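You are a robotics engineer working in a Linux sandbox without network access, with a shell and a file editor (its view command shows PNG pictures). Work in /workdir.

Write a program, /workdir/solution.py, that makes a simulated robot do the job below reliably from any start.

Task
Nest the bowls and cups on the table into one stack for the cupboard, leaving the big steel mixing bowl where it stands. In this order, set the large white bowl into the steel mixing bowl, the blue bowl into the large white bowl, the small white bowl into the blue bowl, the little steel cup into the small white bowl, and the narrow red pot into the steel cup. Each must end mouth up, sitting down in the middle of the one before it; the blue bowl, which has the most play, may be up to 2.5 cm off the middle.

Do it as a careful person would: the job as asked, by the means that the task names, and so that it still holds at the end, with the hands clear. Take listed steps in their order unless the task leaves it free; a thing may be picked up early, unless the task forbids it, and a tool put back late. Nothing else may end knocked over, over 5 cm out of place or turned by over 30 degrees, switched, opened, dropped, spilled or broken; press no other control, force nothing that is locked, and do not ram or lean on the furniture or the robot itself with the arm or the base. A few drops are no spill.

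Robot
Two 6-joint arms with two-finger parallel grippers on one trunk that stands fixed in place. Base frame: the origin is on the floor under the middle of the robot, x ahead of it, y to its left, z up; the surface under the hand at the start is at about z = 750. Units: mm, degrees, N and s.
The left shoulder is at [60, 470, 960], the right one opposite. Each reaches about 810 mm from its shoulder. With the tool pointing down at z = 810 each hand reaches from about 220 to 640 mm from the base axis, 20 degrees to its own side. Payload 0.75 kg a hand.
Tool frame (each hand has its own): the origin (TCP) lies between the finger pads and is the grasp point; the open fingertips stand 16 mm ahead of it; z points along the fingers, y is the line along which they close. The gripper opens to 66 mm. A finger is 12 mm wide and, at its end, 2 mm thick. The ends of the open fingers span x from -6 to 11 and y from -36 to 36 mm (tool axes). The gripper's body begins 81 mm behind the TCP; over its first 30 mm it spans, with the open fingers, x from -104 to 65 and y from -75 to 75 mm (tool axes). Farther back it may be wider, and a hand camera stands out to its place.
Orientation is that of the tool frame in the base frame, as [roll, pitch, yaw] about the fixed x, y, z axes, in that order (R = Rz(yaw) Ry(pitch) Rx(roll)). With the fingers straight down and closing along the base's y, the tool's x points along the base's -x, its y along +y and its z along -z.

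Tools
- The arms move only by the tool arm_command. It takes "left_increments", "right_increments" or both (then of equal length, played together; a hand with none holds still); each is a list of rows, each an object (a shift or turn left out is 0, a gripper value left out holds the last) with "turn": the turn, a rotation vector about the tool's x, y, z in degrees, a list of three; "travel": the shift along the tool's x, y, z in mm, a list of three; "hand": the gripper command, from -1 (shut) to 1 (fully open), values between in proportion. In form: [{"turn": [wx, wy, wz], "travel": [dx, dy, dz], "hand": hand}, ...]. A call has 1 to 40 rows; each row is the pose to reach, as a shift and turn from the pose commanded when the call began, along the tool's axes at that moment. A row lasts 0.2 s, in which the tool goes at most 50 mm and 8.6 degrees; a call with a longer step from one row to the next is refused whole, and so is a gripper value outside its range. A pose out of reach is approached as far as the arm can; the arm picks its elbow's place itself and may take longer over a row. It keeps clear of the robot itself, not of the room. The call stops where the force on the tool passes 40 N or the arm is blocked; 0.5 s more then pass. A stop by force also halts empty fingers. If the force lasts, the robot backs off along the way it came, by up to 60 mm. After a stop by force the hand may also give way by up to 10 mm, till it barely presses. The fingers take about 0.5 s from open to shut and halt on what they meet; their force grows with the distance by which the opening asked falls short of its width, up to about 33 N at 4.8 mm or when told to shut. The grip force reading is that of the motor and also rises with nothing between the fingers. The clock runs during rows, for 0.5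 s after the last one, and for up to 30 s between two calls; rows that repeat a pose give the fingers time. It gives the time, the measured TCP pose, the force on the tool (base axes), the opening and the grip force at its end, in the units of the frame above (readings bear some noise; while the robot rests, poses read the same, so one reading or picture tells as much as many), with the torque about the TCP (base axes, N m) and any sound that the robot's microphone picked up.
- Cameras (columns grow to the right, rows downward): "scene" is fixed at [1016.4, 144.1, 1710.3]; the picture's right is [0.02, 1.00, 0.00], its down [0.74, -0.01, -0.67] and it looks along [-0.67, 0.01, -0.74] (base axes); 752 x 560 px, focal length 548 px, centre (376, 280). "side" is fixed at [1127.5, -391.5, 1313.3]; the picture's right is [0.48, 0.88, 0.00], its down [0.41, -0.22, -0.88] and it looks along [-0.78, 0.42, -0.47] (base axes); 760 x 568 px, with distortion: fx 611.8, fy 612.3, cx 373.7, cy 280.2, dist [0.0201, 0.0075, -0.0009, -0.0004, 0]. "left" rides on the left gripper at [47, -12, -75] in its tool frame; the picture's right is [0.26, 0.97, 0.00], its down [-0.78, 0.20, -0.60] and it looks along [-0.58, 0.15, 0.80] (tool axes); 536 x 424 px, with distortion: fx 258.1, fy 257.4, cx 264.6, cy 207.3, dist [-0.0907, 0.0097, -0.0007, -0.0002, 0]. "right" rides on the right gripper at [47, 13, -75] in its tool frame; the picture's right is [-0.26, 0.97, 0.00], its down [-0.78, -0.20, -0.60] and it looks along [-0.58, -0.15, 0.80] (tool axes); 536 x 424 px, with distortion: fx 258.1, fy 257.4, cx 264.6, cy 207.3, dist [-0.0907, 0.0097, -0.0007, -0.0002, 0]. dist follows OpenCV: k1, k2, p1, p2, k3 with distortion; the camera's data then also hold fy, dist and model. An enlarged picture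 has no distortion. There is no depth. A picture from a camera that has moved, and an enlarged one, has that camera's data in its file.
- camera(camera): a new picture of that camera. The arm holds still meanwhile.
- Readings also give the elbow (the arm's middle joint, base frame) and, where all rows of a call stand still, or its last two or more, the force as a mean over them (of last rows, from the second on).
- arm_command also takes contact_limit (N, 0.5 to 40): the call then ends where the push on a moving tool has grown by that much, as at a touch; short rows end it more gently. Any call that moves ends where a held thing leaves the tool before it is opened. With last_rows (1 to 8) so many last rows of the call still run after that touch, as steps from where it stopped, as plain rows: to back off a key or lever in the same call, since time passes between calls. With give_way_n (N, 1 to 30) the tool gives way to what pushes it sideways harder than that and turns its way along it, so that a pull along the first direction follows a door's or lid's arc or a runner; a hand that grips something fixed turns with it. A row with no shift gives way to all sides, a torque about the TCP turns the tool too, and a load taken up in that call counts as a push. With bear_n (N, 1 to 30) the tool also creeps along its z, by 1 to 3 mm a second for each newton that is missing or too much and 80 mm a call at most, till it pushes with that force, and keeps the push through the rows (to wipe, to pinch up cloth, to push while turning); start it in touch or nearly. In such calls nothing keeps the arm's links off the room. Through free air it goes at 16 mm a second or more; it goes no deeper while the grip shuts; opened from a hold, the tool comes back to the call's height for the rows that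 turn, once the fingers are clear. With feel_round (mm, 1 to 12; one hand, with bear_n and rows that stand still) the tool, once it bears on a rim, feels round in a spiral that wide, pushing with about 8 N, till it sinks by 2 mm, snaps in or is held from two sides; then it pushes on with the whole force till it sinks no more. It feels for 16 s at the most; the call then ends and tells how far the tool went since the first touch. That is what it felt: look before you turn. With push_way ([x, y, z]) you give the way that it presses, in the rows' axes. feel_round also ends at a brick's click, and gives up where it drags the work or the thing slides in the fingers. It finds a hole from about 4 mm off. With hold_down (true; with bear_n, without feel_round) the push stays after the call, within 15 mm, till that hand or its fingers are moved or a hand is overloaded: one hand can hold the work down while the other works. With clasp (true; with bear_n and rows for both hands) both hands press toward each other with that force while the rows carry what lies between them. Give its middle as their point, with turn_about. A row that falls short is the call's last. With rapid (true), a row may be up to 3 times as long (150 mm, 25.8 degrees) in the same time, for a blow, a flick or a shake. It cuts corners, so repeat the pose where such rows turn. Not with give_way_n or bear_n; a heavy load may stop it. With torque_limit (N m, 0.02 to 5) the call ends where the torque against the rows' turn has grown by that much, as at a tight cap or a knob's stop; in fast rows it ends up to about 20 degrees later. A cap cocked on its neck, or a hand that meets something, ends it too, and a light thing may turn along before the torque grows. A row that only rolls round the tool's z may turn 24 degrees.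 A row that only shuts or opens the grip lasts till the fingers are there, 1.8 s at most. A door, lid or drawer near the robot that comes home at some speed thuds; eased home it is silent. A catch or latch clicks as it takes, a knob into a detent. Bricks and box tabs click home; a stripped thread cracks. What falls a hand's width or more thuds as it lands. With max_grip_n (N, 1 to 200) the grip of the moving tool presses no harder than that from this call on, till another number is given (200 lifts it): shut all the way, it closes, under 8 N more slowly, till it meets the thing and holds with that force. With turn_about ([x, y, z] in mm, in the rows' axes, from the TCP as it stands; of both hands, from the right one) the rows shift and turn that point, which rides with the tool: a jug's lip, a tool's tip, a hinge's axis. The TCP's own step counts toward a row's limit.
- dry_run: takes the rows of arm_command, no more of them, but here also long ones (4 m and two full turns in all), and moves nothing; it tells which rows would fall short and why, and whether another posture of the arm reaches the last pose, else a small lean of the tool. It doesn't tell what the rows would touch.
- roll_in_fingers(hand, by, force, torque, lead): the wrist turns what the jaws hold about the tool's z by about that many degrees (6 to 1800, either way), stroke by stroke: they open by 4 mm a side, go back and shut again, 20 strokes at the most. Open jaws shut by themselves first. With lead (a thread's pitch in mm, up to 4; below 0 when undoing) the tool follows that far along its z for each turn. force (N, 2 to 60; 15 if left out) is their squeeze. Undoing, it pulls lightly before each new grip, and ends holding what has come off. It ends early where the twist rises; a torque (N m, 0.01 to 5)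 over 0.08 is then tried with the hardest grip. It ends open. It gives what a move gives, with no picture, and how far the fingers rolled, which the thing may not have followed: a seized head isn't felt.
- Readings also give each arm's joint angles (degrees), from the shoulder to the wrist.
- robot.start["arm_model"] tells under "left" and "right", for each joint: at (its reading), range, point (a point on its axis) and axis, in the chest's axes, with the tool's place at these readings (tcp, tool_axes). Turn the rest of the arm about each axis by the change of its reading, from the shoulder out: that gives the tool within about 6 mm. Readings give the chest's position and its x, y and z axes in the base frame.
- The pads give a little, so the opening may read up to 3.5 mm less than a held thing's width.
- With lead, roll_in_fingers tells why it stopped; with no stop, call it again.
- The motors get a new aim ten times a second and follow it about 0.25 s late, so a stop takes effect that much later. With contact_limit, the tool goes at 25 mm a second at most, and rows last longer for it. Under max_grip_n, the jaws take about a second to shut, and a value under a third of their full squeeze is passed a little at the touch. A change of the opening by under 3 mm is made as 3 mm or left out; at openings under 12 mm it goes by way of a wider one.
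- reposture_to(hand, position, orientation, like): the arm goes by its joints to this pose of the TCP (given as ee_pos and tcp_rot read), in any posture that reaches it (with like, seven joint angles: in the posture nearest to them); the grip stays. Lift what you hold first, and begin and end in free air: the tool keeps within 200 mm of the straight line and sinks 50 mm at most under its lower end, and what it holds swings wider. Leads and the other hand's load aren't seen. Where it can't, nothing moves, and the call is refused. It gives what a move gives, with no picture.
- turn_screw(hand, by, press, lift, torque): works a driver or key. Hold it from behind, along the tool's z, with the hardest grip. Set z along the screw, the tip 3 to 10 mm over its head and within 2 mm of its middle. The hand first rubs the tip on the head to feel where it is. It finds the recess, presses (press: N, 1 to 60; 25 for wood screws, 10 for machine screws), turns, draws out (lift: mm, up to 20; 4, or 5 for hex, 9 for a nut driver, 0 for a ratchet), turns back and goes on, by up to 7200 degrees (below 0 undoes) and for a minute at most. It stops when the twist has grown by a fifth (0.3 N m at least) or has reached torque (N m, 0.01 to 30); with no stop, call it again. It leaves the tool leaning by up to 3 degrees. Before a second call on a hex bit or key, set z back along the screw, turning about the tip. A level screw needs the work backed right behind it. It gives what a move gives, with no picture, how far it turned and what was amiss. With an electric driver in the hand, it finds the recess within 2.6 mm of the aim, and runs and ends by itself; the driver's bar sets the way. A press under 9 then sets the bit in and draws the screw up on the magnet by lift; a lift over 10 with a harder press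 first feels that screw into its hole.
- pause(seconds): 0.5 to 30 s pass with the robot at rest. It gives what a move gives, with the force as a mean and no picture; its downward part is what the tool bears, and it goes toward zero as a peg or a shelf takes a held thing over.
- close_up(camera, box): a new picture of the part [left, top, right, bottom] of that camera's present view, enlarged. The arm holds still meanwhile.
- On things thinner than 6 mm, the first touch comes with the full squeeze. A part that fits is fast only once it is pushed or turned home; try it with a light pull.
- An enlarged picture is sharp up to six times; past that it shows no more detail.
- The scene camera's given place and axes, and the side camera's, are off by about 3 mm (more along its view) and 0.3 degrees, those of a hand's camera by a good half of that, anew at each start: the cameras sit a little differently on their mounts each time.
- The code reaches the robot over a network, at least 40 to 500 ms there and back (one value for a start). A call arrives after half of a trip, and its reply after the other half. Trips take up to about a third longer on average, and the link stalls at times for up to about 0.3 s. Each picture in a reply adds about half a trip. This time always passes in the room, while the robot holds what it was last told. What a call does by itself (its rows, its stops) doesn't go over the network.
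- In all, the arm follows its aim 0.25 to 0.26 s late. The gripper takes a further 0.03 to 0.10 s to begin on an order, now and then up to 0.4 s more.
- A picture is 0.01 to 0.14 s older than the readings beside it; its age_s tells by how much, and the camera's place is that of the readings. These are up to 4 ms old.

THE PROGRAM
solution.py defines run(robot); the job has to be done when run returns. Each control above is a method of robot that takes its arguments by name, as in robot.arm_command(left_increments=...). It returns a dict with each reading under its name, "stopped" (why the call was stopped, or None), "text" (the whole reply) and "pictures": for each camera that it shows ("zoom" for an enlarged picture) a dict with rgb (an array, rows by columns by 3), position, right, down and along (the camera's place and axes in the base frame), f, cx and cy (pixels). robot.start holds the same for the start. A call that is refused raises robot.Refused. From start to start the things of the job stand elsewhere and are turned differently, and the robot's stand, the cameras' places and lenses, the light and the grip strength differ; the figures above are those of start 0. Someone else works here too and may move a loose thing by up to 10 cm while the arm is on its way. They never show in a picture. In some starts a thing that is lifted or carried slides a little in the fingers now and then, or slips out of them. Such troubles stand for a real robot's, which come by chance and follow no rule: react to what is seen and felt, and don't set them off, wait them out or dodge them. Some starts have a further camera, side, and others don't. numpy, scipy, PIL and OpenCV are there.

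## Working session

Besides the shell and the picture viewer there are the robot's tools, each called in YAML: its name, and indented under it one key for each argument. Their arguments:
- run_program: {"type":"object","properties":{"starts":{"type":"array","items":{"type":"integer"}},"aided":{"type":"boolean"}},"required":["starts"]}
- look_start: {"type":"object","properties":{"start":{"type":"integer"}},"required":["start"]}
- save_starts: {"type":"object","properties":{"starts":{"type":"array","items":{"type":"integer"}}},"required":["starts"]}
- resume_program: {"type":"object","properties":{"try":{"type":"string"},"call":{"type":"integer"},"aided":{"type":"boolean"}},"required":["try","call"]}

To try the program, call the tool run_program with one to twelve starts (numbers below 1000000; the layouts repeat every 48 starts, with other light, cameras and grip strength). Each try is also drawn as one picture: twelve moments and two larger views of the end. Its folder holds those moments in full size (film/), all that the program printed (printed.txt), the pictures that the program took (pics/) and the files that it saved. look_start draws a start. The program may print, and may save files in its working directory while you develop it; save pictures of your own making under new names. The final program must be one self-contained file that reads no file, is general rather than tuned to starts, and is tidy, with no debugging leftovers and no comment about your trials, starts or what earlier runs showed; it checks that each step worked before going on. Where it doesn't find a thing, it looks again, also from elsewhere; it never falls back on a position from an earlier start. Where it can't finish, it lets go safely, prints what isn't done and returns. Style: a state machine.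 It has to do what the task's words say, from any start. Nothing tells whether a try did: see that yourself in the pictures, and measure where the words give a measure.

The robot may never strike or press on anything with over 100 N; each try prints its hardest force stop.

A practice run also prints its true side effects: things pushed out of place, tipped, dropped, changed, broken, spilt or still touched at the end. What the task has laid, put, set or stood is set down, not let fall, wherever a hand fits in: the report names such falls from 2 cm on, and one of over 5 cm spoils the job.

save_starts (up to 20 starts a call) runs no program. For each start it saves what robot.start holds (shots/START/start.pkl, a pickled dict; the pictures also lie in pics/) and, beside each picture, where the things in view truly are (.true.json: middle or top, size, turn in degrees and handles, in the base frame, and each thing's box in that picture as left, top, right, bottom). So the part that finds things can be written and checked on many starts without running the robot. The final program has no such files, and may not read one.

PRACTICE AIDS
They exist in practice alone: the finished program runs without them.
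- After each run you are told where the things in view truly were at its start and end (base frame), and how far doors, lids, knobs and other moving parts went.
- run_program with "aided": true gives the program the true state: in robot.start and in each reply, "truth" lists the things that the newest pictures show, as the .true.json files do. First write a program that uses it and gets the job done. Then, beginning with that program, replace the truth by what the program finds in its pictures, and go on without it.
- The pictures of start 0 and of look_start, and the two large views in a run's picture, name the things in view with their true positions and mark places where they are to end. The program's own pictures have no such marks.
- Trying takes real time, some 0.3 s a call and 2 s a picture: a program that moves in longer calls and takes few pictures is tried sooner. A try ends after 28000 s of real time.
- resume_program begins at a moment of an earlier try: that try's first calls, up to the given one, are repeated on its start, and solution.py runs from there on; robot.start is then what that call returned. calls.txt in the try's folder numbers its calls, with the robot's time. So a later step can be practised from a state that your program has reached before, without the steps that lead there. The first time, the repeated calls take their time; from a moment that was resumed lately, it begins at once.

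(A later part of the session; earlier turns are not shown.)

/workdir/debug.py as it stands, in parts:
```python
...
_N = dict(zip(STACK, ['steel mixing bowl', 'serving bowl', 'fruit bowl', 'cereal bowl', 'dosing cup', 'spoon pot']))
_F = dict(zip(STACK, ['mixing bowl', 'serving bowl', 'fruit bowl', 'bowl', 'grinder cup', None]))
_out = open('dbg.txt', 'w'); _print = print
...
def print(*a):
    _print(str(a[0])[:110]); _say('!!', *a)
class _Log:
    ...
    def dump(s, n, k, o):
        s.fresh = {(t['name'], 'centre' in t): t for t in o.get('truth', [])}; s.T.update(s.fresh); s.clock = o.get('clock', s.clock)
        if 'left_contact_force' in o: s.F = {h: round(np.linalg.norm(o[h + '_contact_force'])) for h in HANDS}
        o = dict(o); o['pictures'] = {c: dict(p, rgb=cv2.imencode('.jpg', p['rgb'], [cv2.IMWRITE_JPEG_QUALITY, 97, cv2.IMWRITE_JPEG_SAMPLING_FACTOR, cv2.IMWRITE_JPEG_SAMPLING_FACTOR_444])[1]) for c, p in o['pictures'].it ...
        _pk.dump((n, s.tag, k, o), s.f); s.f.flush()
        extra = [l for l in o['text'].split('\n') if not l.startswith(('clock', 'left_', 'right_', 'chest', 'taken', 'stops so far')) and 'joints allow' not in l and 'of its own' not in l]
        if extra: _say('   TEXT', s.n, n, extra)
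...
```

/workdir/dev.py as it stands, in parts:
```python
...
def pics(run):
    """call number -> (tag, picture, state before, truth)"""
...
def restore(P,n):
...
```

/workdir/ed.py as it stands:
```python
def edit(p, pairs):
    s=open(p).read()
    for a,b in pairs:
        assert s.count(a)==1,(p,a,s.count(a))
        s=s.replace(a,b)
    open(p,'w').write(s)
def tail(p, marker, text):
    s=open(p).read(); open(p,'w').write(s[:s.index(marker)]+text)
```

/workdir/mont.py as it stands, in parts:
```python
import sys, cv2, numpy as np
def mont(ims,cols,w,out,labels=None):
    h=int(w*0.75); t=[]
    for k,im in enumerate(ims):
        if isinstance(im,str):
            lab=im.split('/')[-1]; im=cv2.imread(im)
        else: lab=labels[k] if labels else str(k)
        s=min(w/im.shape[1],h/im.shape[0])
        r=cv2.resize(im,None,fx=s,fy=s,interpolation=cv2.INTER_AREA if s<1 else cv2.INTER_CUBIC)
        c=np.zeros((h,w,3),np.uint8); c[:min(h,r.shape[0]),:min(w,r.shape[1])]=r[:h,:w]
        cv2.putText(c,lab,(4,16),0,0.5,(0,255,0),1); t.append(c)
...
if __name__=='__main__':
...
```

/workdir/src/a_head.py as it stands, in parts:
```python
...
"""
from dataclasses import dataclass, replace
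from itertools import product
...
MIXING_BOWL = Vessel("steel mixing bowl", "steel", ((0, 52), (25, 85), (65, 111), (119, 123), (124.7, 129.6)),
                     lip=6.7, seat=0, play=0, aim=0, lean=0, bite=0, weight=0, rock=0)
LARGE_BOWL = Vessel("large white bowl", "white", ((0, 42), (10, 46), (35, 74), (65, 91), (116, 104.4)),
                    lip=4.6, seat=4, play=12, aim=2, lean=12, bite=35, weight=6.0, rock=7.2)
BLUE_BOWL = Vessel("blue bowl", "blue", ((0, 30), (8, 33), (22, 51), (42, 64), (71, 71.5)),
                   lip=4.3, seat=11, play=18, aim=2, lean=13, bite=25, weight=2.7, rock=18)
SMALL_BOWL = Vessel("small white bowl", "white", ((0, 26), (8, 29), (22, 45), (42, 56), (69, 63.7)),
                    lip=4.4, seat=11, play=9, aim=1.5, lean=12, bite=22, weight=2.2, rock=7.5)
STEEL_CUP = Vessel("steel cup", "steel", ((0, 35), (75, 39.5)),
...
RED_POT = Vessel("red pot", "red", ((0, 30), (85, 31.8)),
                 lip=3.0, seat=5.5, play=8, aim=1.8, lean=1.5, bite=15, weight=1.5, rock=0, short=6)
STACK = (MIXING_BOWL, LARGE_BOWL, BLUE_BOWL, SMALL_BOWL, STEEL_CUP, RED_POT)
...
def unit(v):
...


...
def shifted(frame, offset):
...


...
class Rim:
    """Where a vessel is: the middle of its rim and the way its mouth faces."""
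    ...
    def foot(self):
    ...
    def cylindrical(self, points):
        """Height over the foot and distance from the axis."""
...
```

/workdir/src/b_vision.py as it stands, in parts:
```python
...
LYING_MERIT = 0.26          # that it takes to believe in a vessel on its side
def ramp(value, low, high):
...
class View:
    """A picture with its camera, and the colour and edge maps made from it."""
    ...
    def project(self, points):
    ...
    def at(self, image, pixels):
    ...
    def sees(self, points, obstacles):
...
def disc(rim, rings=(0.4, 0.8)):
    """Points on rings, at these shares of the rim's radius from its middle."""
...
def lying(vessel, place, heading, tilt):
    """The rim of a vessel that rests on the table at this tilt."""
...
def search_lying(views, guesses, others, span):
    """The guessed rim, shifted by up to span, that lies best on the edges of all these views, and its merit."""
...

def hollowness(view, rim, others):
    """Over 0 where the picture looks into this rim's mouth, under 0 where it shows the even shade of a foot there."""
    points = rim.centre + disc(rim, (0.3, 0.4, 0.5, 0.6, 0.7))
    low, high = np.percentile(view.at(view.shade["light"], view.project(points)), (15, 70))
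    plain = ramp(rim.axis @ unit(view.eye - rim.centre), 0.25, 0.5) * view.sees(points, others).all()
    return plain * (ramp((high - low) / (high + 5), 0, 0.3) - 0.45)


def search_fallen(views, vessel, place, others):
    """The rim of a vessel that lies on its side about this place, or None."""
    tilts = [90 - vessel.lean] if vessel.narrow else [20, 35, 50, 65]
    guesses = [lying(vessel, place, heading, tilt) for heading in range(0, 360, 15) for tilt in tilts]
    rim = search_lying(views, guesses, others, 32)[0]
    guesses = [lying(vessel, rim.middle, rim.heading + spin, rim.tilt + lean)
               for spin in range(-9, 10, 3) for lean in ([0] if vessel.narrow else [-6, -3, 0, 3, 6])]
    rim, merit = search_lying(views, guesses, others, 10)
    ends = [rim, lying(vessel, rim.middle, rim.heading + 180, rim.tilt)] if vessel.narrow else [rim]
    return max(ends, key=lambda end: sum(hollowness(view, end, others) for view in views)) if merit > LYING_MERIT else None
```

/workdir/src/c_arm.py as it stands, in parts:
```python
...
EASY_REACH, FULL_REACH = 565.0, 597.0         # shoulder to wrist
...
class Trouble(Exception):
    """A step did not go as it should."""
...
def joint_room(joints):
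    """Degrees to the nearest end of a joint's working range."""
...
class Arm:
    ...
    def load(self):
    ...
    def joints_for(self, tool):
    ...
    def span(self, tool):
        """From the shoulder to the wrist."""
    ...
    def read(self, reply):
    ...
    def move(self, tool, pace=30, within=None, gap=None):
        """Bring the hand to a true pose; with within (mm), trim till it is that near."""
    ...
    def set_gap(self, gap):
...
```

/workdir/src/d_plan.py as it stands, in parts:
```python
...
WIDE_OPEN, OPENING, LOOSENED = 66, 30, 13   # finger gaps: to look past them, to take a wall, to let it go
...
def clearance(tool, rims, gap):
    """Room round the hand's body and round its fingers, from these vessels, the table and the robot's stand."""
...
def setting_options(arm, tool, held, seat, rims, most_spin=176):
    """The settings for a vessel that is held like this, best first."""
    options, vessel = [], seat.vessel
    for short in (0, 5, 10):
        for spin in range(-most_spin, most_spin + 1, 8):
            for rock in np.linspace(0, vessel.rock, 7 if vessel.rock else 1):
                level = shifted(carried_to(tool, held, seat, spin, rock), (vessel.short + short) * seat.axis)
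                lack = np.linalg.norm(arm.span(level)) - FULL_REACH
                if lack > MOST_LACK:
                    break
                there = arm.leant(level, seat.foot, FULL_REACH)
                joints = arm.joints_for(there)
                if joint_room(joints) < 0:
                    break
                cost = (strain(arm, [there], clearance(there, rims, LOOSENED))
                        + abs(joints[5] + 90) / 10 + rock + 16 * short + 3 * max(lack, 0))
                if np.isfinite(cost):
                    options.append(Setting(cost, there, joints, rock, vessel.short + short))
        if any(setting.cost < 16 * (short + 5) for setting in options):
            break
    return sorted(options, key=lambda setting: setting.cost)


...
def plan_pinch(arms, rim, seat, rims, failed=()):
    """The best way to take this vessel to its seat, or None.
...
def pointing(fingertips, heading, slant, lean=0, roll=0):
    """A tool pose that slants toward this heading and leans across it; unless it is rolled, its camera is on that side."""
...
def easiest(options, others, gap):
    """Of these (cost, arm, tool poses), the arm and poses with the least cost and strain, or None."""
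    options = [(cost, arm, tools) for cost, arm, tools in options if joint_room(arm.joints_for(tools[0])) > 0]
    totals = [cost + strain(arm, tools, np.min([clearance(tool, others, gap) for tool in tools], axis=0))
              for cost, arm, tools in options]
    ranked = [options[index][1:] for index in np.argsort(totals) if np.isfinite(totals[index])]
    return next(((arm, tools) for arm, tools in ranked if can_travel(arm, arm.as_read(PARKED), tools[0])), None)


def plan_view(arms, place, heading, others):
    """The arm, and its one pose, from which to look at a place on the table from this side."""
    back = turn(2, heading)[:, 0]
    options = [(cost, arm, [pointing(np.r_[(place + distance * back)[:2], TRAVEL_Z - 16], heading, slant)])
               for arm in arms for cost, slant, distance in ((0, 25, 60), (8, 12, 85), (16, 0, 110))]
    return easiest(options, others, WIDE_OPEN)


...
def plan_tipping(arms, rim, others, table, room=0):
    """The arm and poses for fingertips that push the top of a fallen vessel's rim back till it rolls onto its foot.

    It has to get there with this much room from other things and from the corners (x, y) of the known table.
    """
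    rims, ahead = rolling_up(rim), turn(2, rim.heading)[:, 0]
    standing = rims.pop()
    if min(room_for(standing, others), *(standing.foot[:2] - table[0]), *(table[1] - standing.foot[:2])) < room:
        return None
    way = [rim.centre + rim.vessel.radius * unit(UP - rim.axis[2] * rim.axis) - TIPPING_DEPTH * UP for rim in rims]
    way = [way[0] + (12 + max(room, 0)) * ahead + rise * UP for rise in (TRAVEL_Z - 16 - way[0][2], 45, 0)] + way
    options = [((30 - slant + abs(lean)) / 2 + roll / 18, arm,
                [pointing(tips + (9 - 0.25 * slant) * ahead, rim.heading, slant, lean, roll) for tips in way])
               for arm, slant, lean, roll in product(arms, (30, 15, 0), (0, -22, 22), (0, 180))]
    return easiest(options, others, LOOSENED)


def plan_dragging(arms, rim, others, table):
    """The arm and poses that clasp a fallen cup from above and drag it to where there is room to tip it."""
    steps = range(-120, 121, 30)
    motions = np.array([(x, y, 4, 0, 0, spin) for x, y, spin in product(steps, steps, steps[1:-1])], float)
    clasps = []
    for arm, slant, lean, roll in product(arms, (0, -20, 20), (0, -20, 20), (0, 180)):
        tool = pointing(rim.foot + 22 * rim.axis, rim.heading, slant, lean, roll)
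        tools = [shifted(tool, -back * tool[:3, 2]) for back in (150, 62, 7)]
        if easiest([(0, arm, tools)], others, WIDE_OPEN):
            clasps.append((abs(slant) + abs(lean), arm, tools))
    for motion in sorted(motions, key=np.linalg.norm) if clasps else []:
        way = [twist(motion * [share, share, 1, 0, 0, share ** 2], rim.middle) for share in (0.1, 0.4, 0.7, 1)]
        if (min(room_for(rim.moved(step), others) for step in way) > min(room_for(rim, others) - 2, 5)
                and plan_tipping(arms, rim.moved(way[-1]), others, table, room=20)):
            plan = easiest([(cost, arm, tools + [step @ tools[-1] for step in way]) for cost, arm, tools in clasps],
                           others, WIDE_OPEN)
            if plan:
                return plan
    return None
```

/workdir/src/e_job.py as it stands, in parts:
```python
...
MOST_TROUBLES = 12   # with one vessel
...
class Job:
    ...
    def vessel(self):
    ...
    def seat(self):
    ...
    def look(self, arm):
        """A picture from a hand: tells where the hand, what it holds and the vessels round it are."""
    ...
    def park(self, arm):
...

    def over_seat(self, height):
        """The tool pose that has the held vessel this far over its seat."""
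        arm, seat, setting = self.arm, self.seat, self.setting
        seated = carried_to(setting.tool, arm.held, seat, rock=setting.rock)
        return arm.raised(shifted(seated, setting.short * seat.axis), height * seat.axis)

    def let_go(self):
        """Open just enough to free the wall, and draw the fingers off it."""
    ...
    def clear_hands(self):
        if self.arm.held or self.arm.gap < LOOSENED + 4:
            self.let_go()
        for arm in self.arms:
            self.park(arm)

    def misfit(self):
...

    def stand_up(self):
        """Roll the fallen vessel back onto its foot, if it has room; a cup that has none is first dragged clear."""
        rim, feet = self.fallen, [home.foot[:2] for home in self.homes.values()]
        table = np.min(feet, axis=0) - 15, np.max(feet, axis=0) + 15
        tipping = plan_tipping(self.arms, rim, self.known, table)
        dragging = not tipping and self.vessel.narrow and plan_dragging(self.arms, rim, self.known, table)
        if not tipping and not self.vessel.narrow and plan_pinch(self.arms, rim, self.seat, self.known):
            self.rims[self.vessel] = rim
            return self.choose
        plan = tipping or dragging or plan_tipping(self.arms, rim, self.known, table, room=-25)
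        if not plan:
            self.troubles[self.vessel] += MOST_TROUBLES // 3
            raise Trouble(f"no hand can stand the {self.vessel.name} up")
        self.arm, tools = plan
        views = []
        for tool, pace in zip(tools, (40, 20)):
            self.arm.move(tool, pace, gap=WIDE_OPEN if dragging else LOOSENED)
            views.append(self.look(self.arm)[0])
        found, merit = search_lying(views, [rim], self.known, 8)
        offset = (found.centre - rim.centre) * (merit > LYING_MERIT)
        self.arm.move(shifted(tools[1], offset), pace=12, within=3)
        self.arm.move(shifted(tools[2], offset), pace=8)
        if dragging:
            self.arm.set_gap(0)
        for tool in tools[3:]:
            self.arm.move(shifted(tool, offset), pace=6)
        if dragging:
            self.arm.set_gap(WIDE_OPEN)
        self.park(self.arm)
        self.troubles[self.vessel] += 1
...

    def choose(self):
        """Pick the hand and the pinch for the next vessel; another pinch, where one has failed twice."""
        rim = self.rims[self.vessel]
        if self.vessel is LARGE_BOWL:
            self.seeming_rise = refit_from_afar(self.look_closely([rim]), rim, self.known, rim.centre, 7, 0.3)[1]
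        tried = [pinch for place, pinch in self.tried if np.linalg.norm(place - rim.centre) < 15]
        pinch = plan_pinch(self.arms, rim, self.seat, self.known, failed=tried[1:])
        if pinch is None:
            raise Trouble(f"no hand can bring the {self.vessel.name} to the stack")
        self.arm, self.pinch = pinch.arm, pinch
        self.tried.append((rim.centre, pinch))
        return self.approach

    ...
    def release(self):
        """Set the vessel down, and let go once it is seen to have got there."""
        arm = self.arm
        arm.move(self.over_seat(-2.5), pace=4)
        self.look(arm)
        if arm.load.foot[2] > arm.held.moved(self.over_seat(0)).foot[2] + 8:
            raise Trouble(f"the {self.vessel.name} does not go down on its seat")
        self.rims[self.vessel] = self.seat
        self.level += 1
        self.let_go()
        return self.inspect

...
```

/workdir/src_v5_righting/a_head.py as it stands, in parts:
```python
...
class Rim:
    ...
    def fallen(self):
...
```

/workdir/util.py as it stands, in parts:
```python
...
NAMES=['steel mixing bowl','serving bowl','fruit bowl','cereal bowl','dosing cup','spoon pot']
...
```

```bash
cd /workdir
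awk '/== choose blue/{c++} c==1' runs/032_start43/dbg.txt | grep -v "^!!" | cut -c1-200 | sed -n '2p;11,36p'; echo; grep -m1 -B12 "passed its limit" runs/029_start37/dbg.txt | cut -c1-200
```

```text
 pinch right 18 25 [-0.2 -1. 0. ]
 46 look r corr [0. 0. 0. 0. 0. 0.] 2:0.5/1.00 0.2s
 held [-3. -66.4 6. ] [17.6 -13. ] gap 5.0 mid [504. -203.4 785.6] ax [0.1 -0.1] err [4. -3.4 -0.4] T.tilt 0
== lift blue bowl call 46 t=86.6
 47 go r [493. -268. 964.] [26. 11. 97. -1. 50. -142.] miss [-0.3 0.9 -1.4 -0.3 0.3 0.4] F 14
 48 look r corr [-0.1 0.6 0.8 0. -0.3 -0. ] 0:0.2/0.91 1:0.3/1.00 2:0.5/1.00 0.2s
 held [-10.6 -65.4 14.7] [13.1 -21.2] gap 4.5 mid [500.3 -205.6 927.4] ax [-2.1 9.3] err [4.3 -3.6 0.4] T.tilt 10 [-2. 9.]
== carry blue bowl call 48 t=90.5
 49 go r [471. -17. 989.] [52. 43. 42. -11. 76. -116.] miss [-0.9 1.8 5.7 0.3 -0.3 -0. ] F 2
 setting 24 15.0 0
== lower blue bowl call 49 t=97.6
 51 look r corr [-1.8 -1.2 -1.9 -0. 0.2 0. ] 0:0.2/1.00 1:0.4/0.92 2:0.5/1.00 0.2s
 held [-10.6 -65.7 15.2] [13.2 -21.3] gap 4.5 mid [478.3 44.9 950.2] ax [-2.6 9.3] err [2.3 -4.1 -1.8] T.tilt 10 [-2. 9.]
 52 go r [477. -15. 896.] [52. 50. 43. -12. 72. -115.] miss [1.1 -1.2 0.3 0.2 -0.3 -0.2] F 4
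 53 look r corr [0.2 -0.4 1.8 -0. -0. -0. ] 0:0.1/0.92 1:0.3/1.00 2:0.5/1.00 0.2s
 held [-10.6 -65.8 15.5] [13.1 -21.3] gap 4.5 mid [484.7 44. 854.7] ax [0.2 13.4] err [2.7 -5. -0.3] T.tilt 14 [0. 14.]
 54 go r [476. -11. 857.] [52. 55. 43. -12. 70. -115.] miss [-1.4 1.6 -0.9 0. 0.2 0.2] F 25
 55 go r [479. -13. 860.] [52. 54. 43. -12. 70. -114.] miss [2. -0.4 2.4 0.1 -0.3 -0.3] F 28
 56 go r [477. -12. 854.] [52. 55. 44. -12. 69. -115.] miss [-0.6 0.6 -3.7 0.1 0.1 0.2] F 17
 TEXT 57 arm_command ['stopped in row 3 (right hand): the force on the tool passed its limit at 40 N (the readings are from after the stop); the commanded pose is now the measured one']
 57 go r [476. -13. 855.] [52. 54. 44. -12. 69. -115.] miss [-1.1 -0.5 -3.1 -0.1 0.1 0.3] F 15
== recover blue bowl call 57 t=111.8
== carry blue bowl call 58 t=113.5
 setting 24 15.0 0
== lower blue bowl call 58 t=113.5
 60 look r corr [0. 0. 0. 0. 0. 0.] 1:0.1/1.00 2:0.5/1.00 0.2s
 held [-10.6 -66. 16. ] [13.2 -21.4] gap 4.5 mid [482. 45.3 810.1] ax [1.5 14.8] err [3. -4.7 -0.9] T.tilt 15 [2. 16.]

== lower blue bowl call 52 t=102.8
 54 look r corr [2.4 -2.3 -0.3 -0.7 -0.4 -0. ] 0:0.2/0.53 3:0.1/0.26 1:0.3/1.00 2:0.3/1.00 0.2s
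 held [10.3 -63. 10.2] [19.2 -12. ] gap 4.8 mid [481.6 50.3 946.3] ax [-5.8 7.7] err [0.6 3.3 1.3] T.tilt 10 [-5. 9.]
 55 go r [487. -2. 891.] [52. 53. 39. -13. 69. -143.] miss [-0. -0.4 -0.2 0.1 0.2 -0.2] F 5
 56 look r corr [0. 0. 0. 0. 0. 0.] 0:0.1/0.38 1:0.1/0.36 2:0.3/0.91 0.3s
 held [10.1 -63. 10.4] [19. -12.] gap 4.8 mid [482.4 56. 851.8] ax [-2. 10.2] err [0.4 4. -0.2] T.tilt 11 [0. 9.]
 57 afar 0.4/1.00 mid [484.9 55. 851.4] ax [-1.6 10.6] err [2.9 3. -0.6] T.tilt 11 [0. 9.]
 58 go r [487. 1. 851.] [52. 56. 41. -14. 66. -142.] miss [-0.9 0.9 -2. -0.1 0. -0.1] F 9
 59 look r corr [0. 0. 0. 0. 0. 0.] 1:0.1/0.67 2:0.3/1.00 0.3s
 held [10.2 -63. 10.6] [19. -11.9] gap 4.8 mid [481.8 58.1 810.7] ax [-1.4 11.1] err [2.8 3.1 -0.3] T.tilt 12 [0. 12.]
 60 afar 0.4/0.98 mid [481.1 58.1 810.1] ax [-0.6 11.8] err [2.1 3.1 -0.9] T.tilt 12 [0. 12.]
== release blue bowl call 60 t=112.3
 TEXT 61 arm_command ['stopped in row 3 (right hand): the force on the tool passed its limit at 40 N (the readings are from after the stop); the commanded pose is now the measured one']
```

```bash
cd /workdir && grep -B7 -A7 "seek: stopped" runs/032_start43/dbg.txt | cut -c1-150; grep -B3 "seek: out of" runs/032_start38/dbg.txt | cut -c1-220; for s in 43 44 45; do echo "-- $s"; grep "SEEK\|plan_drag\|!! stand\|DROP" runs/032_start$s/dbg.txt | cut -c1-110; done; echo; grep -m1 -B12 "stand_up: stopped" runs/032_start38/dbg.txt | cut -c1-150
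```

```text
 471 look r corr [0.3 -0.1 -0.2 -0.1 -0. -0.1] 0:0.9/0.84 1:1.0/0.97 2:0.1/0.11 3:0.4/0.67 4:1.0/1.00 0.3s
 472 go r [293. -561. 1084.] [-20. -25. 110. -1. 90. -89.] miss [0.3 -3.2 -3.1 -0.5 0.6 -0.7] F 15
 474 go l [306. -107. 931.] [59. 55. 29. 23. 86. -61.] miss [0.7 -0.6 -12.4 0.9 0.3 -0. ] F 35
 475 look l corr [0. 0. 0. 0. 0. 0.] 0.1s
 476 go l [306. -108. 936.] [59. 54. 30. 23. 84. -62.] miss [-0. -0.9 -9. 0.4 0.4 -0.2] F 36
 TEXT 477 arm_command ['stopped in row 2 (left hand): the force on the tool passed its limit at 40 N (the readings are from after the stop); the comma
 477 go l [306. -107. 935.] [59. 54. 30. 23. 85. -62.] miss [17.3 -649.9 -149.3 -25.4 9.1 -51.6] F 24
!! seek: stopped in row 2 (left hand): the force on the tool passed its limit at 40 N (the readings are from after the stop); the commanded pose is no
== recover red pot call 477 t=1211.3
 TEXT 479 arm_command ['stopped in row 3 (left hand): the force on the tool passed its limit at 40 N (the readings are from after the stop); the comma
 479 go l [310. -103. 946.] [59. 53. 30. 23. 85. -62.] miss [21.1 -646.8 -138.3 -25.7 8.5 -51.4] F 37
!! recover: stopped in row 3 (left hand): the force on the tool passed its limit at 40 N (the readings are from after the stop); the commanded pose is
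== recover red pot call 479 t=1214.4
 482 go l [285. 549. 1083.] [-19. -26. 111. -0. 90. -89.] miss [-3.2 -3.3 -3.1 0.2 0.2 0.2] F 15
== inspect red pot call 483 t=1227.6
 527 go l [478. 48. 941.] [36. 51. 36. 28. 90. -85.] miss [10.3 -8.4 -3.8 -0.3 0.1 -1.8] F 18
 TEXT 528 arm_command ['left hand out of reach, approached as far as the arm can: row 1 (row 1: the arm is stretched; short by 4.0 mm and 0.0 degrees)']
 528 go l [503. 55. 949.] [34. 60. 18. 30. 98. -81.] miss [207. -498.5 -138.2 -30.7 6.6 -50.8] F 20
!! seek: out of the left arm's reach
-- 43
!! lift: DROPPED small white bowl
!! lift: DROPPED steel cup
 SEEK stand_up (array([233.8, 4.4, 787.5]), 21, 87) true [230.0, 10.0, 786.0] 87 -157
 plan_dragging left [61.3 -10.5 4. 0. 0. 60. ] 0.8s
!! stand_up: stopped in row 8 (left hand): the held thing left the tool; the commanded pose is now the measure
 SEEK stand_up (array([245.8, -35.6, 787.5]), -153, 87) true [241.0, -30.0, 786.0] 86 -153
 plan_dragging left [-5.4 6. 4. 0. 0. 30. ] 0.9s
 SEEK stand_up (array([244.5, -44.8, 787.5]), -123, 87) true [240.0, -40.0, 786.0] 87 -124
 SEEK stand_up (array([288.3, 45.9, 787.5]), -96, 87) true [285.0, 52.0, 786.0] 86 -97
 SEEK choose False true [299.0, 141.0, 788.0] 0 0
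!! lift: DROPPED red pot
!! lift: DROPPED red pot
 SEEK stand_up (array([231.7, -239.1, 781.1]), -144, 88) true [230.0, -236.0, 780.0] 90 None
 plan_dragging right [18.6 9.2 4. -0. 0. 30. ] 0.8s
 SEEK stand_up (array([257.2, -244.4, 781.1]), 66, 88) true [255.0, -239.0, 780.0] 90 None
 plan_dragging right [19.6 100. 4. 0. 0. 60. ] 2.6s
 SEEK stand_up (array([266.5, -157.6, 781.1]), -57, 88) true [263.0, -153.0, 780.0] 90 None
 plan_dragging right [41.3 -0.6 4. 0. -0. -30. ] 0.4s
 SEEK stand_up (array([295.7, -165.9, 781.1]), -87, 88) true [294.0, -162.0, 780.0] 90 None
 SEEK choose False true [290.0, -65.0, 793.0] 0 None
-- 44
!! lift: DROPPED small white bowl
!! lift: DROPPED steel cup
 SEEK stand_up (array([354.5, 11.6, 787.5]), 99, 87) true [331.0, 5.0, 796.0] 66 6
 plan_dragging None 0.1s
!! stand_up: no hand can stand the steel cup up
 SEEK stand_up (array([355.8, 10.3, 787.5]), 96, 87) true [331.0, 5.0, 796.0] 66 6
 plan_dragging None 0.0s
!! stand_up: no hand can stand the steel cup up
 SEEK stand_up (array([324.3, 2.3, 787.5]), 174, 87) true [331.0, 5.0, 796.0] 66 6
 plan_dragging right [-40.5 -31.8 4. -0. -0. -60. ] 0.9s
!! stand_up: stopped in row 6 (right hand): the held thing left the tool; the commanded pose is now the measur
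 SEEK stand_up (array([326.8, 29.1, 787.5]), -9, 87) true [330.0, 29.0, 786.0] 87 -10
 plan_dragging left [-15.3 18.1 4. -0. -0. -60. ] 0.9s
 SEEK stand_up (array([308. , -4.4, 787.5]), -72, 87) true [312.0, -5.0, 786.0] 87 -69
-- 45
!! lift: DROPPED small white bowl
 SEEK stand_up (array([263.4, 186.8, 792.5]), 132, 50) true [270.0, 188.0, 793.0] 53 135
 SEEK choose False true [297.0, 160.0, 785.0] 0 0
!! lift: DROPPED steel cup
!! lift: DROPPED steel cup
 SEEK stand_up (array([516.8, -168.7, 787.5]), 144, 87) true [520.0, -169.0, 786.0] 86 -37
 SEEK stand_up (array([531.8, -185.7, 787.5]), 150, 87) true [540.0, -181.0, 786.0] 87 -30
 plan_dragging right [-60. 0. 4. 0. 0. 0.] 1.0s
!! stand_up: stopped in row 2 (right hand): the held thing left the tool; the commanded pose is now the measur
 SEEK stand_up (array([558.3, -167.2, 787.5]), 147, 87) true [560.0, -169.0, 786.0] 87 -30
 plan_dragging right [-60. 0. 4. 0. 0. 0.] 0.3s
 SEEK stand_up (array([521. , -132.5, 787.5]), 0, 87) true [531.0, -125.0, 786.0] 87 -5
 plan_dragging None 0.0s
!! stand_up: no hand can stand the steel cup up
 SEEK stand_up (array([523.5, -122. , 787.5]), -3, 87) true [531.0, -125.0, 786.0] 87 -5
 plan_dragging None 0.0s
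!! stand_up: no hand can stand the steel cup up

 plan_tipping right z [4. 25.6 -96.6] x [-15.1 -95.4 -25.9] 0.2s
 plan_dragging right [-65.2 -1.9 4. -0. -0. 30. ] 0.6s
 195 go r [271. -57. 933.] [75. 19. 95. -33. 59. 34.] miss [-0.2 0.2 0. 0. 0.3 -0.1] F 15
 196 look r corr [-2.8 0.7 -1.7 -0.4 0.3 0. ] 0:0.8/0.81 1:0.7/1.00 2:0.1/0.46 3:0.5/0.91 0.2s
 197 go r [311. -52. 855.] [70. 28. 96. -37. 48. 36.] miss [-1.1 -0. -0.4 -0.2 -0. 0.1] F 15
 198 look r corr [0.7 0.2 -1.9 0.1 -0.2 -0. ] 0:0.6/0.98 1:0.4/0.91 3:0.2/0.94 0.2s
 search_lying [347.1 -54.6 787.5] h -129 tilt 87 0.31 0.1s
 199 go r [320. -48. 855.] [69. 29. 94. -36. 48. 35.] miss [-0.9 -0.3 -0.4 -0.1 -0.1 -0.3] F 16
 200 go r [344. -38. 820.] [67. 35. 92. -39. 43. 37.] miss [-2.4 6. 12.8 1.5 -0.7 0. ] F 25
 202 go r [344. -34. 829.] [67. 34. 92. -40. 43. 36.] miss [4.1 9.7 18.1 1.9 -1.5 0.8] F 23
 TEXT 203 arm_command ['stopped in row 4 (right hand): the held thing left the tool; the commanded pose is now the measured one']
 203 go r [333. -29. 841.] [68. 32. 93. -39. 42. 35.] miss [12.2 14.9 29.8 3.6 -1.3 -1.8] F 2
!! stand_up: stopped in row 4 (right hand): the held thing left the tool; the commanded pose is now the measured one
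```

```bash
cd /workdir && cat > t_seekdata.py <<'EOF'
from dev import *
import pickle
os.makedirs('seek',exist_ok=True)
for run in sys.argv[1:]:
    P=pics(run); groups=[]
    for n in [n for n in P if isinstance(n,int) and P[n][0]=='seek']:
        if P[n][4]=='scene': groups.append([])
        elif groups: groups[-1].append(n)
    last=np.zeros(3); cnt=0
    for g in groups:
        if not g: continue
        T={t['name']:t for n in g for t in P[n][3]}; k=P[g[0]][2]['level']; t=T.get(NAMES[k])
        if not t or t['tilt']<10 or np.linalg.norm(t['centre']-last)<8 or cnt>=8: continue
        last=np.array(t['centre']); vs=[]; cnt+=1
        for n in g:
            job,arm=restore(P,n); v=job.look(arm)[0]; vs.append((P[n][1],v.frame,v.clear))
        f=T.get([0,0,0,'bowl','grinder cup',0][k]); d=f and np.array(t['centre'])-f['top']
        pickle.dump((k,t['centre'],t['tilt'],f and np.degrees(np.arctan2(d[1],d[0])),[(STACK.index(r.vessel),r.centre,r.axis) for r in job.known],vs),open(f'seek/{run.split("/")[1].replace("_start","_")}_{g[0]}.pkl','wb'))
    del P
EOF
python3 t_seekdata.py runs/031_start{38,44,43} runs/032_start{38,43,44,45}
cat > t_lying.py <<'EOF'
from dev import *
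import pickle
def cases(pat='*'):
    for f in sorted(glob.glob(f'seek/{pat}.pkl')):
        k,c,tilt,h,oth,vs=pickle.load(open(f,'rb')); views=[]
        for p,fr,cl in vs: v=View(p); v.frame,v.clear=fr,cl; views.append(v)
        yield f[5:-4],STACK[k],np.array(c),tilt,h,[Rim(STACK[i],a,b) for i,a,b in oth],views
if __name__=='__main__':
  for name,v,c,tilt,h,oth,views in cases(*sys.argv[1:2]):
    r=search_fallen(views,v,c+[8,-8,0],oth)
    print(name,v.name[:5],tilt,len(views),r and ((r.middle-c)[:2].round(),round((r.heading-(h or 0)+180)%360-180),round(r.tilt)))
EOF
python3 - <<'EOF'
from t_lying import *
crops=[];labs=[]
for name,v,c,tilt,h,oth,views in cases():
    if not v.narrow: continue
    r=search_fallen(views,v,c+[8,-8,0],oth)
    if r is None: print(name,None); continue
    hh=r.heading
    if h is not None and abs((hh-h+180)%360-180)>90: hh+=180
    o=f'{name} {v.name[:3]} dh{(hh-(h or hh)+180)%360-180:.0f} '
    for e,tag in ((0,'M'),(180,'F')):
        q,m=search_lying(views,[lying(v,r.middle,hh+e,r.tilt)],oth,6); o+=f' {tag}{m:.2f}'
        for view in views:
            pts=q.centre+disc(q,(0.3,0.4,0.5,0.6,0.7)); fa=q.axis@unit(view.eye-q.centre)
            if fa>0.3 and view.sees(pts,oth).all():
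                rgb=view.at(view.rgb,view.project(pts)); l=rgb.mean(1); lo,hi=np.percentile(l,(15,70)); md=np.median(rgb,0)
                o+=f' [f{fa:.1f} L{np.median(l):.0f} s{1-md.min()/md.max():.2f} v{(hi-lo)/(hi+5):.2f}]'.replace('0.','.')
    print(o)
EOF
```

```text
031_38_139 ste dh-1  M0.48 [f.4 L30 s.47 v.15] [f.5 L31 s.62 v.28] F0.37 [f.5 L84 s.81 v.03] [f.4 L96 s.80 v.09]
031_43_137 ste dh2  M0.46 [f.4 L64 s.22 v.33] F0.35 [f.4 L81 s.77 v.08]
031_43_163 ste dh4  M0.48 [f.5 L58 s.25 v.19] F0.37
031_43_248 red dh0  M0.43 [f.3 L51 s.87 v.28] F0.42 [f.4 L67 s.86 v.08]
031_44_185 ste dh2  M0.47 F0.36 [f.5 L77 s.73 v.09]
032_38_178 ste dh4  M0.47 F0.37 [f.5 L60 s.84 v.40] [f.3 L60 s.78 v.07]
032_38_217 ste dh-0  M0.46 F0.35 [f.5 L66 s.82 v.35] [f.3 L68 s.77 v.17]
032_38_257 ste dh-2  M0.47 F0.35 [f.5 L67 s.85 v.37] [f.3 L68 s.76 v.16]
032_38_297 ste dh2  M0.46 F0.35 [f.5 L68 s.80 v.35] [f.3 L66 s.76 v.17]
032_38_337 ste dh1  M0.45 F0.34 [f.6 L59 s.82 v.34] [f.3 L67 s.75 v.19]
032_38_372 ste dh-2  M0.44 F0.33 [f.6 L73 s.81 v.39] [f.3 L69 s.74 v.24]
032_38_407 ste dh-2  M0.45 F0.32 [f.6 L85 s.80 v.38] [f.3 L65 s.77 v.22]
032_43_200 ste dh1  M0.48 F0.37 [f.5 L79 s.66 v.16]
032_43_239 ste dh0  M0.50 [f.4 L36 s.45 v.52] F0.38 [f.4 L90 s.70 v.19]
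032_43_272 ste dh1  M0.51 [f.5 L22 s.67 v.22] F0.38 [f.5 L75 s.67 v.19]
032_43_307 ste dh1  M0.52 [f.4 L48 s.14 v.48] [f.4 L45 s.34 v.21] F0.39 [f.3 L99 s.64 v.52] [f.4 L87 s.67 v.14]
032_43_411 red dh0  M0.47 F0.45
032_43_438 red dh0  M0.48 [f.5 L19 s.95 v.14] F0.47
032_43_465 red dh0  M0.48 [f.4 L71 s.81 v.39] F0.45
032_43_526 red dh0  M0.48 [f.3 L21 s.95 v.22] [f.4 L22 s.95 v.22] F0.47 [f.4 L88 s.83 v.12]
032_44_137 ste dh87  M0.32 [f.9 L41 s.74 v.46] F0.36
032_44_225 ste dh1  M0.47 F0.36 [f.3 L73 s.72 v.20] [f.5 L73 s.72 v.07]
032_44_255 ste dh-0  M0.39 [f.5 L24 s.62 v.29] F0.30 [f.4 L56 s.68 v.08]
032_45_200 ste dh1  M0.38 [f.5 L35 s.38 v.18] F0.30 [f.4 L56 s.74 v.27]
032_45_224 ste dh0  M0.38 F0.32 [f.4 L60 s.77 v.38]
032_45_249 ste dh0  M0.38 F0.31 [f.4 L63 s.72 v.37]
032_45_270 ste dh5  M0.33 F0.27 [f.5 L50 s.72 v.05]
```

```bash
cd /workdir && python3 - <<'EOF'
from ed import *
tail('src/b_vision.py','def hollowness','''def hollowness(view, rim, others):
    """Over 0 where the picture looks into this rim's mouth, under 0 where it shows the even shade of a foot there."""
    points = rim.centre + disc(rim, (0.3, 0.4, 0.5, 0.6, 0.7))
    seen = view.sees(points, others)
    if seen.mean() < 0.6:
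        return 0.0
    low, high = np.percentile(view.at(view.shade["light"], view.project(points[seen])), (15, 70))
    return ramp(rim.axis @ unit(view.eye - rim.centre), 0.2, 0.5) * (ramp((high - low) / (high + 2), 0, 0.26) - 0.5)


def search_fallen(views, vessel, place, others):
    """The rim of a vessel that lies or leans about this place, or None."""
    flat = 90 - vessel.lean
    guesses = [lying(vessel, place, heading, tilt) for heading in range(0, 360, 15) for tilt in np.linspace(20, flat, 5)]
    rim = search_lying(views, guesses, others, 32)[0]
    guesses = [lying(vessel, rim.middle, rim.heading + spin, flat if rim.tilt > 80 else rim.tilt + lean)
               for spin in range(-9, 10, 3) for lean in (-8, -4, 0, 4, 8)]
    rim, merit = search_lying(views, guesses, others, 10)
    if vessel is RED_POT:    # it tapers too little for its outline to tell its ends apart
        ends = [rim, lying(vessel, rim.middle, rim.heading + 180, rim.tilt)][:2 if rim.tilt > 80 else 1]
        rim = max(ends, key=lambda end: sum(hollowness(view, end, others) for view in views))
    return rim if merit > LYING_MERIT else None
''')
edit('src/a_head.py',[("play=12, aim=2,","play=12, aim=2.5,"),("play=18, aim=2,","play=18, aim=3.5,"),("play=9, aim=1.5,","play=9, aim=2,")])
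edit('src/d_plan.py',[
("((0, 25, 60), (8, 12, 85), (16, 0, 110))","((0, 25, 105), (8, 12, 110), (16, 0, 120), (24, 25, 60), (32, 0, 80))"),
("if joint_room(arm.joints_for(tools[0])) > 0]","\n               if joint_room(arm.joints_for(tools[0])) > 0 and np.linalg.norm(arm.span(tools[0])) < EASY_REACH + 15]"),
("in options \n","in options\n"),
("(0, -22, 22), (0, 180))]","(0, -20, 20, -36, 36), (0, 180))]"),
('''    for arm, slant, lean, roll in product(arms, (0, -20, 20), (0, -20, 20), (0, 180)):
        tool = pointing(rim.foot + 22 * rim.axis, rim.heading, slant, lean, roll)
        tools = [shifted(tool, -back * tool[:3, 2]) for back in (150, 62, 7)]
        if easiest([(0, arm, tools)], others, WIDE_OPEN):
            clasps.append((abs(slant) + abs(lean), arm, tools))
''','''    for arm, level, slant, lean, roll in product(arms, (15, 28, 55), (0, -20, 20), (0, -15, 15), (0, 180)):
        tool = pointing(rim.foot + level * rim.axis, rim.heading, slant, lean, roll)
        tools = [shifted(tool, -back * tool[:3, 2]) for back in (150, 62, 7)]
        if clearance(tools[-1], others, WIDE_OPEN)[1] > 3 and easiest([(0, arm, tools)], others, WIDE_OPEN):
            clasps.append((abs(level - 28) + abs(slant) + 2 * abs(lean), arm, tools))
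'''),
("(x, y, 4, 0, 0, spin)","(x, y, 0, 0, 0, spin)"),
("[share, share, 1, 0, 0, share ** 2], rim.middle) for share in (0.1, 0.4, 0.7, 1)]","[share, share, 0, 0, 0, share ** 2], rim.middle) for share in (0.3, 0.6, 0.8, 1)]"),
("table, room=20)):","table, room=30)):"),
("(12 + max(room, 0)) * ahead","(12 + max(room, 0) / 2) * ahead"),
])
s=open('src/e_job.py').read()
a=s.index('    def stand_up(self):'); b=s.index('    def choose(self):')
s=s[:a]+'''    def stand_up(self):
        """Roll the fallen vessel back onto its foot. Where it has no room for that, take it as it leans, or drag it clear."""
        arms, rim, feet = self.arms, self.fallen, [home.foot[:2] for home in self.homes.values()]
        table = np.min(feet, axis=0) - 15, np.max(feet, axis=0) + 15
        self.troubles[self.vessel] += 1
        if self.troubles[self.vessel] > MOST_TROUBLES or self.homes[MIXING_BOWL].cylindrical(self.seat.foot)[1] > 40:
            return self.give_up
        if plan := plan_tipping(arms, rim, self.known, table):
            self.nudge(*plan, LOOSENED)
        elif rim.tilt < 72 and plan_pinch(arms, rim, self.seat, self.known):
            self.rims[self.vessel] = rim
            return self.choose
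        elif self.vessel.narrow and (plan := plan_dragging(arms, rim, self.known, table)):
            self.nudge(*plan, WIDE_OPEN, clasp=2 * self.vessel.radius < WIDE_OPEN)
        elif plan := plan_tipping(arms, rim, self.known, table, room=-25):
            self.nudge(*plan, LOOSENED)
        else:
            self.troubles[self.vessel] += MOST_TROUBLES // 3
            raise Trouble(f"no hand can stand the {self.vessel.name} up")
        return self.seek

'''+s[b:]
open('src/e_job.py','w').write(s)
edit('src/e_job.py',[('''    def over_seat(self, height):''','''    def nudge(self, arm, tools, gap, clasp=False):
        """Look at the fallen vessel from the first two poses, meet it at the third, and take it along through the rest."""
        self.arm, views = arm, []
        for tool, pace in zip(tools, (40, 20)):
            arm.move(tool, pace, gap=gap)
            views.append(self.look(arm)[0])
        found, merit = search_lying(views, [self.fallen], self.known, 8)
        tools = [shifted(tool, (found.centre - self.fallen.centre) * (merit > LYING_MERIT)) for tool in tools]
        arm.move(tools[1], pace=12, within=3)
        arm.move(tools[2], pace=8)
        arm.set_gap(0 if clasp else gap)
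        for tool in tools[3:]:
            arm.move(tool, pace=6)
        arm.set_gap(gap)
        self.park(arm)

    def over_seat(self, height):'''),
('''        arm.move(self.over_seat(-2.5), pace=4)
''','''        with suppress(Trouble):    # a stop does no harm here if the vessel is down
            arm.move(self.over_seat(-2.5), pace=4)
'''),
('''        if self.arm.held or self.arm.gap < LOOSENED + 4:
            self.let_go()
''','''        if self.arm.held or self.arm.gap < LOOSENED + 4:
            self.let_go()
        elif self.arm.gap > OPENING + 10:
            self.arm.set_gap(WIDE_OPEN)
'''),
])
edit('src/a_head.py',[("from dataclasses import","from contextlib import suppress\nfrom dataclasses import")])
EOF
python3 --version; ./build.sh dev exp10.py; time python3 t_lying.py | tr -s ' ' | sed 's/array//' | paste - - ; sed -i "s/res='tip'.*/res='tip' if plan_tipping(arms,rim,oth,table) else 'pinch' if rim.tilt<72 and plan_pinch(arms,rim,seat_in(rims[k-1],v),oth) else 'drag' if v.narrow and plan_dragging(arms,rim,oth,table) else 'tight' if plan_tipping(arms,rim,oth,table,-25) else 'NONE'/" t_tip.py; time python3 t_tip.py 1 90 23445545
```

```text
Python 3.13.15
1774 solution.py
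031_38_139 steel 86 5 (([ 5., -4.]), -1, 87)	031_43_137 steel 87 4 (([ 5., -8.]), 2, 87)
031_43_163 steel 87 4 (([ 5., -5.]), 4, 87)	031_43_248 red p 90 6 (([ 5., -7.]), 108, 88)
031_44_185 steel 87 5 (([-4., 1.]), 2, 87)	032_38_178 steel 87 6 (([ 6., -4.]), 4, 87)
032_38_217 steel 87 6 (([ 7., -6.]), 0, 87)	032_38_257 steel 87 6 (([ 7., -6.]), -2, 87)
032_38_297 steel 87 6 (([ 6., -6.]), 2, 87)	032_38_337 steel 87 5 (([ 5., -5.]), 1, 87)
032_38_372 steel 87 5 (([ 7., -7.]), -2, 87)	032_38_407 steel 87 5 (([ 7., -6.]), -2, 87)
032_38_95 small 54 4 (([ 2., -7.]), -2, 53)	032_43_200 steel 87 6 (([ 3., -6.]), 1, 87)
032_43_239 steel 86 6 (([ 4., -5.]), 0, 87)	032_43_272 steel 87 6 (([ 4., -5.]), 1, 87)
032_43_307 steel 86 6 (([ 3., -7.]), 1, 87)	032_43_411 red p 90 4 (([ 3., -4.]), -144, 88)
032_43_438 red p 90 4 (([ 3., -5.]), -114, 88)	032_43_465 red p 90 4 (([ 3., -5.]), -54, 88)
032_43_526 red p 90 5 (([ 2., -4.]), -87, 88)	032_44_137 steel 66 6 (([-1., 3.]), -3, 61)
032_44_225 steel 87 5 (([-3., -0.]), 1, 87)	032_44_255 steel 87 5 (([-5., 0.]), 0, 87)
032_45_200 steel 86 3 (([-4., -0.]), 1, 87)	032_45_224 steel 87 2 (([-8., -6.]), 0, 87)
032_45_249 steel 87 2 (([-3., 2.]), 0, 87)	032_45_270 steel 87 2 (([ 5., -0.]), 101, 62)
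032_45_97 small 53 5 (([-6., -1.]), -3, 49)	
[((2, 'pinch'), 2), ((2, 'tip'), 3), ((3, 'pinch'), 4), ((3, 'tip'), 11), ((4, 'drag'), 15), ((4, 'tip'), 20), ((5, 'drag'), 14), ((5, 'tip'), 21)]
real	1m59.042s
user	1m59.025s
sys	0m0.187s

real	1m25.692s
user	1m25.576s
sys	0m0.172s
```

run_program:
  starts: [38,44,46,47]
  aided: true

```text
start 38: the program ran to its end; ended at 1076 s after 404 calls; force stops 0; side effects: none; picture: runs/033_start38/film.png
truly, at the start (base frame, mm): serving bowl middle [520.0, 260.0, 808.0], turned -90.0 degrees; mixing bowl top [480.0, 0.0, 754.0], turned -90.0 degrees; fruit bowl middle [500.0, -250.0, 786.0], turned -90.0 degrees; serving bowl top [520.0, 260.0, 761.0], turned -90.0 degrees; cereal bowl middle [259.0, 240.0, 785.0], turned 96.0 degrees; fruit bowl top [500.0, -250.0, 761.0], turned -90.0 degrees; dosing cup middle [237.0, -70.0, 788.0], turned 80.0 degrees; bowl top [259.0, 240.0, 761.0], turned 96.0 degrees; spoon pot middle [255.0, -308.0, 793.0], turned 128.0 degrees; grinder cup top [237.0, -70.0, 754.0], turned 80.0 degrees; steel mixing bowl middle [480.0, 0.0, 812.0], turned -90.0 degrees
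truly, at the end (base frame, mm): serving bowl middle [480.0, -5.0, 812.0], turned -111.0 degrees; mixing bowl top [480.0, -1.0, 754.0], turned -90.0 degrees; fruit bowl middle [483.0, -11.0, 801.0], turned -80.0 degrees; serving bowl top [480.0, -5.0, 765.0], turned -111.0 degrees; cereal bowl middle [481.0, -10.0, 810.0], turned 150.0 degrees; fruit bowl top [483.0, -11.0, 776.0], turned -80.0 degrees; dosing cup middle [293.0, -246.0, 788.0], turned -94.0 degrees; bowl top [481.0, -10.0, 787.0], turned 150.0 degrees; spoon pot middle [254.0, -309.0, 793.0], turned 129.0 degrees; grinder cup top [293.0, -246.0, 754.0], turned -94.0 degrees
lift: DROPPED small white bowl
lift: DROPPED steel cup
seek: the steel cup is not to be found
seek: the right arm cannot go there
Not done: not in the stack: steel cup, red pot

start 44: the program ran to its end; ended at 1144 s after 391 calls; force stops 0; side effects: none; picture: runs/033_start44/film.png
truly, at the start (base frame, mm): serving bowl middle [520.0, 260.0, 808.0], turned -90.0 degrees; mixing bowl top [480.0, 0.0, 754.0], turned -90.0 degrees; fruit bowl middle [500.0, -250.0, 786.0], turned -90.0 degrees; serving bowl top [520.0, 260.0, 761.0], turned -90.0 degrees; cereal bowl middle [262.0, 203.0, 785.0], turned -179.0 degrees; fruit bowl top [500.0, -250.0, 761.0], turned -90.0 degrees; dosing cup middle [241.0, 37.0, 788.0], turned -164.0 degrees; bowl top [262.0, 203.0, 761.0], turned -179.0 degrees; spoon pot middle [251.0, -334.0, 793.0], turned -19.0 degrees; grinder cup top [241.0, 37.0, 754.0], turned -164.0 degrees; steel mixing bowl middle [480.0, 0.0, 812.0], turned -90.0 degrees
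truly, at the end (base frame, mm): serving bowl middle [479.0, -12.0, 812.0], turned -101.0 degrees; mixing bowl top [479.0, -7.0, 754.0], turned -89.0 degrees; fruit bowl middle [488.0, -4.0, 801.0], turned -77.0 degrees; serving bowl top [479.0, -12.0, 765.0], turned -101.0 degrees; cereal bowl middle [486.0, -3.0, 810.0], turned -137.0 degrees; fruit bowl top [488.0, -4.0, 776.0], turned -77.0 degrees; dosing cup middle [331.0, 52.0, 788.0], turned -160.0 degrees; bowl top [486.0, -3.0, 787.0], turned -137.0 degrees; spoon pot middle [251.0, -334.0, 793.0], turned -19.0 degrees; grinder cup top [331.0, 52.0, 754.0], turned -160.0 degrees
lift: DROPPED small white bowl
lift: DROPPED steel cup
lift: DROPPED steel cup
lift: DROPPED steel cup
seek: the steel cup is not to be found
seek: the steel cup is not to be found
Not done: not in the stack: steel cup, red pot

start 46: the program ran to its end; ended at 726 s after 335 calls; force stops 0; side effects: none; picture: runs/033_start46/film.png
truly, at the start (base frame, mm): serving bowl middle [520.0, 210.0, 808.0], turned -90.0 degrees; mixing bowl top [480.0, -50.0, 754.0], turned -90.0 degrees; fruit bowl middle [500.0, -300.0, 786.0], turned -90.0 degrees; serving bowl top [520.0, 210.0, 761.0], turned -90.0 degrees; cereal bowl middle [300.0, 160.0, 785.0], turned -90.0 degrees; fruit bowl top [500.0, -300.0, 761.0], turned -90.0 degrees; dosing cup middle [292.0, 28.0, 788.0], turned -87.0 degrees; bowl top [300.0, 160.0, 761.0], turned -90.0 degrees; spoon pot middle [271.0, -313.0, 793.0], turned -95.0 degrees; grinder cup top [292.0, 28.0, 754.0], turned -87.0 degrees; steel mixing bowl middle [480.0, -50.0, 812.0], turned -90.0 degrees
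truly, at the end (base frame, mm): serving bowl middle [478.0, -51.0, 812.0], turned -109.0 degrees; fruit bowl middle [480.0, -48.0, 801.0], turned -81.0 degrees; cereal bowl middle [484.0, -46.0, 810.0], turned -158.0 degrees; dosing cup middle [483.0, -46.0, 832.0], turned -128.0 degrees; spoon pot middle [483.0, -47.0, 844.0], turned 60.0 degrees; grinder cup top [485.0, -44.0, 799.0], turned -128.0 degrees
lift: DROPPED small white bowl
lift: DROPPED steel cup
approach: the red pot is not where it was
lift: DROPPED red pot
lift: DROPPED red pot
lift: DROPPED red pot
lift: stopped in row 8 (right hand): the held thing left the tool; the commanded pose is now the measured one
Done: all five are nested in the steel mixing bowl

start 47: the program ran to its end; ended at 694 s after 271 calls; force stops 0; side effects: grinder cup tipped; grinder cup is still touched; picture: runs/033_start47/film.png
truly, at the start (base frame, mm): serving bowl middle [520.0, 310.0, 808.0], turned -90.0 degrees; mixing bowl top [480.0, 50.0, 754.0], turned -90.0 degrees; fruit bowl middle [500.0, -200.0, 786.0], turned -90.0 degrees; serving bowl top [520.0, 310.0, 761.0], turned -90.0 degrees; cereal bowl middle [300.0, 260.0, 785.0], turned -90.0 degrees; fruit bowl top [500.0, -200.0, 761.0], turned -90.0 degrees; dosing cup middle [270.0, 76.0, 788.0], turned 61.0 degrees; bowl top [300.0, 260.0, 761.0], turned -90.0 degrees; spoon pot middle [254.0, -250.0, 793.0], turned 151.0 degrees; grinder cup top [270.0, 76.0, 754.0], turned 61.0 degrees; steel mixing bowl middle [480.0, 50.0, 812.0], turned -90.0 degrees
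truly, at the end (base frame, mm): serving bowl middle [478.0, 48.0, 812.0], turned -108.0 degrees; mixing bowl top [480.0, 50.0, 754.0], turned -90.0 degrees; fruit bowl middle [484.0, 51.0, 801.0], turned -73.0 degrees; serving bowl top [478.0, 48.0, 765.0], turned -108.0 degrees; cereal bowl middle [482.0, 53.0, 810.0], turned -169.0 degrees; fruit bowl top [484.0, 51.0, 776.0], turned -73.0 degrees; dosing cup middle [291.0, 138.0, 901.0], turned -41.0 degrees; bowl top [482.0, 53.0, 787.0], turned -169.0 degrees; spoon pot middle [254.0, -250.0, 793.0], turned 151.0 degrees; grinder cup top [314.0, 162.0, 899.0], turned -41.0 degrees; steel mixing bowl middle [480.0, 50.0, 812.0], turned -90.0 degrees
lift: DROPPED small white bowl
lift: DROPPED steel cup
lift: DROPPED steel cup
stand_up: the left arm cannot go there
recover: the left arm cannot go there
recover: the left arm cannot go there
recover: the left arm cannot go there
recover: the left arm cannot go there
recover: the left arm cannot go there
recover: the left arm cannot go there
recover: the left arm cannot go there
recover: the left arm cannot go there
recover: the left arm cannot go there
clear_hands: the left arm cannot go there
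clear_hands: the left arm cannot go there
clear_hands: the left arm cannot go there
Not done: not in the stack: steel cup, red pot
```

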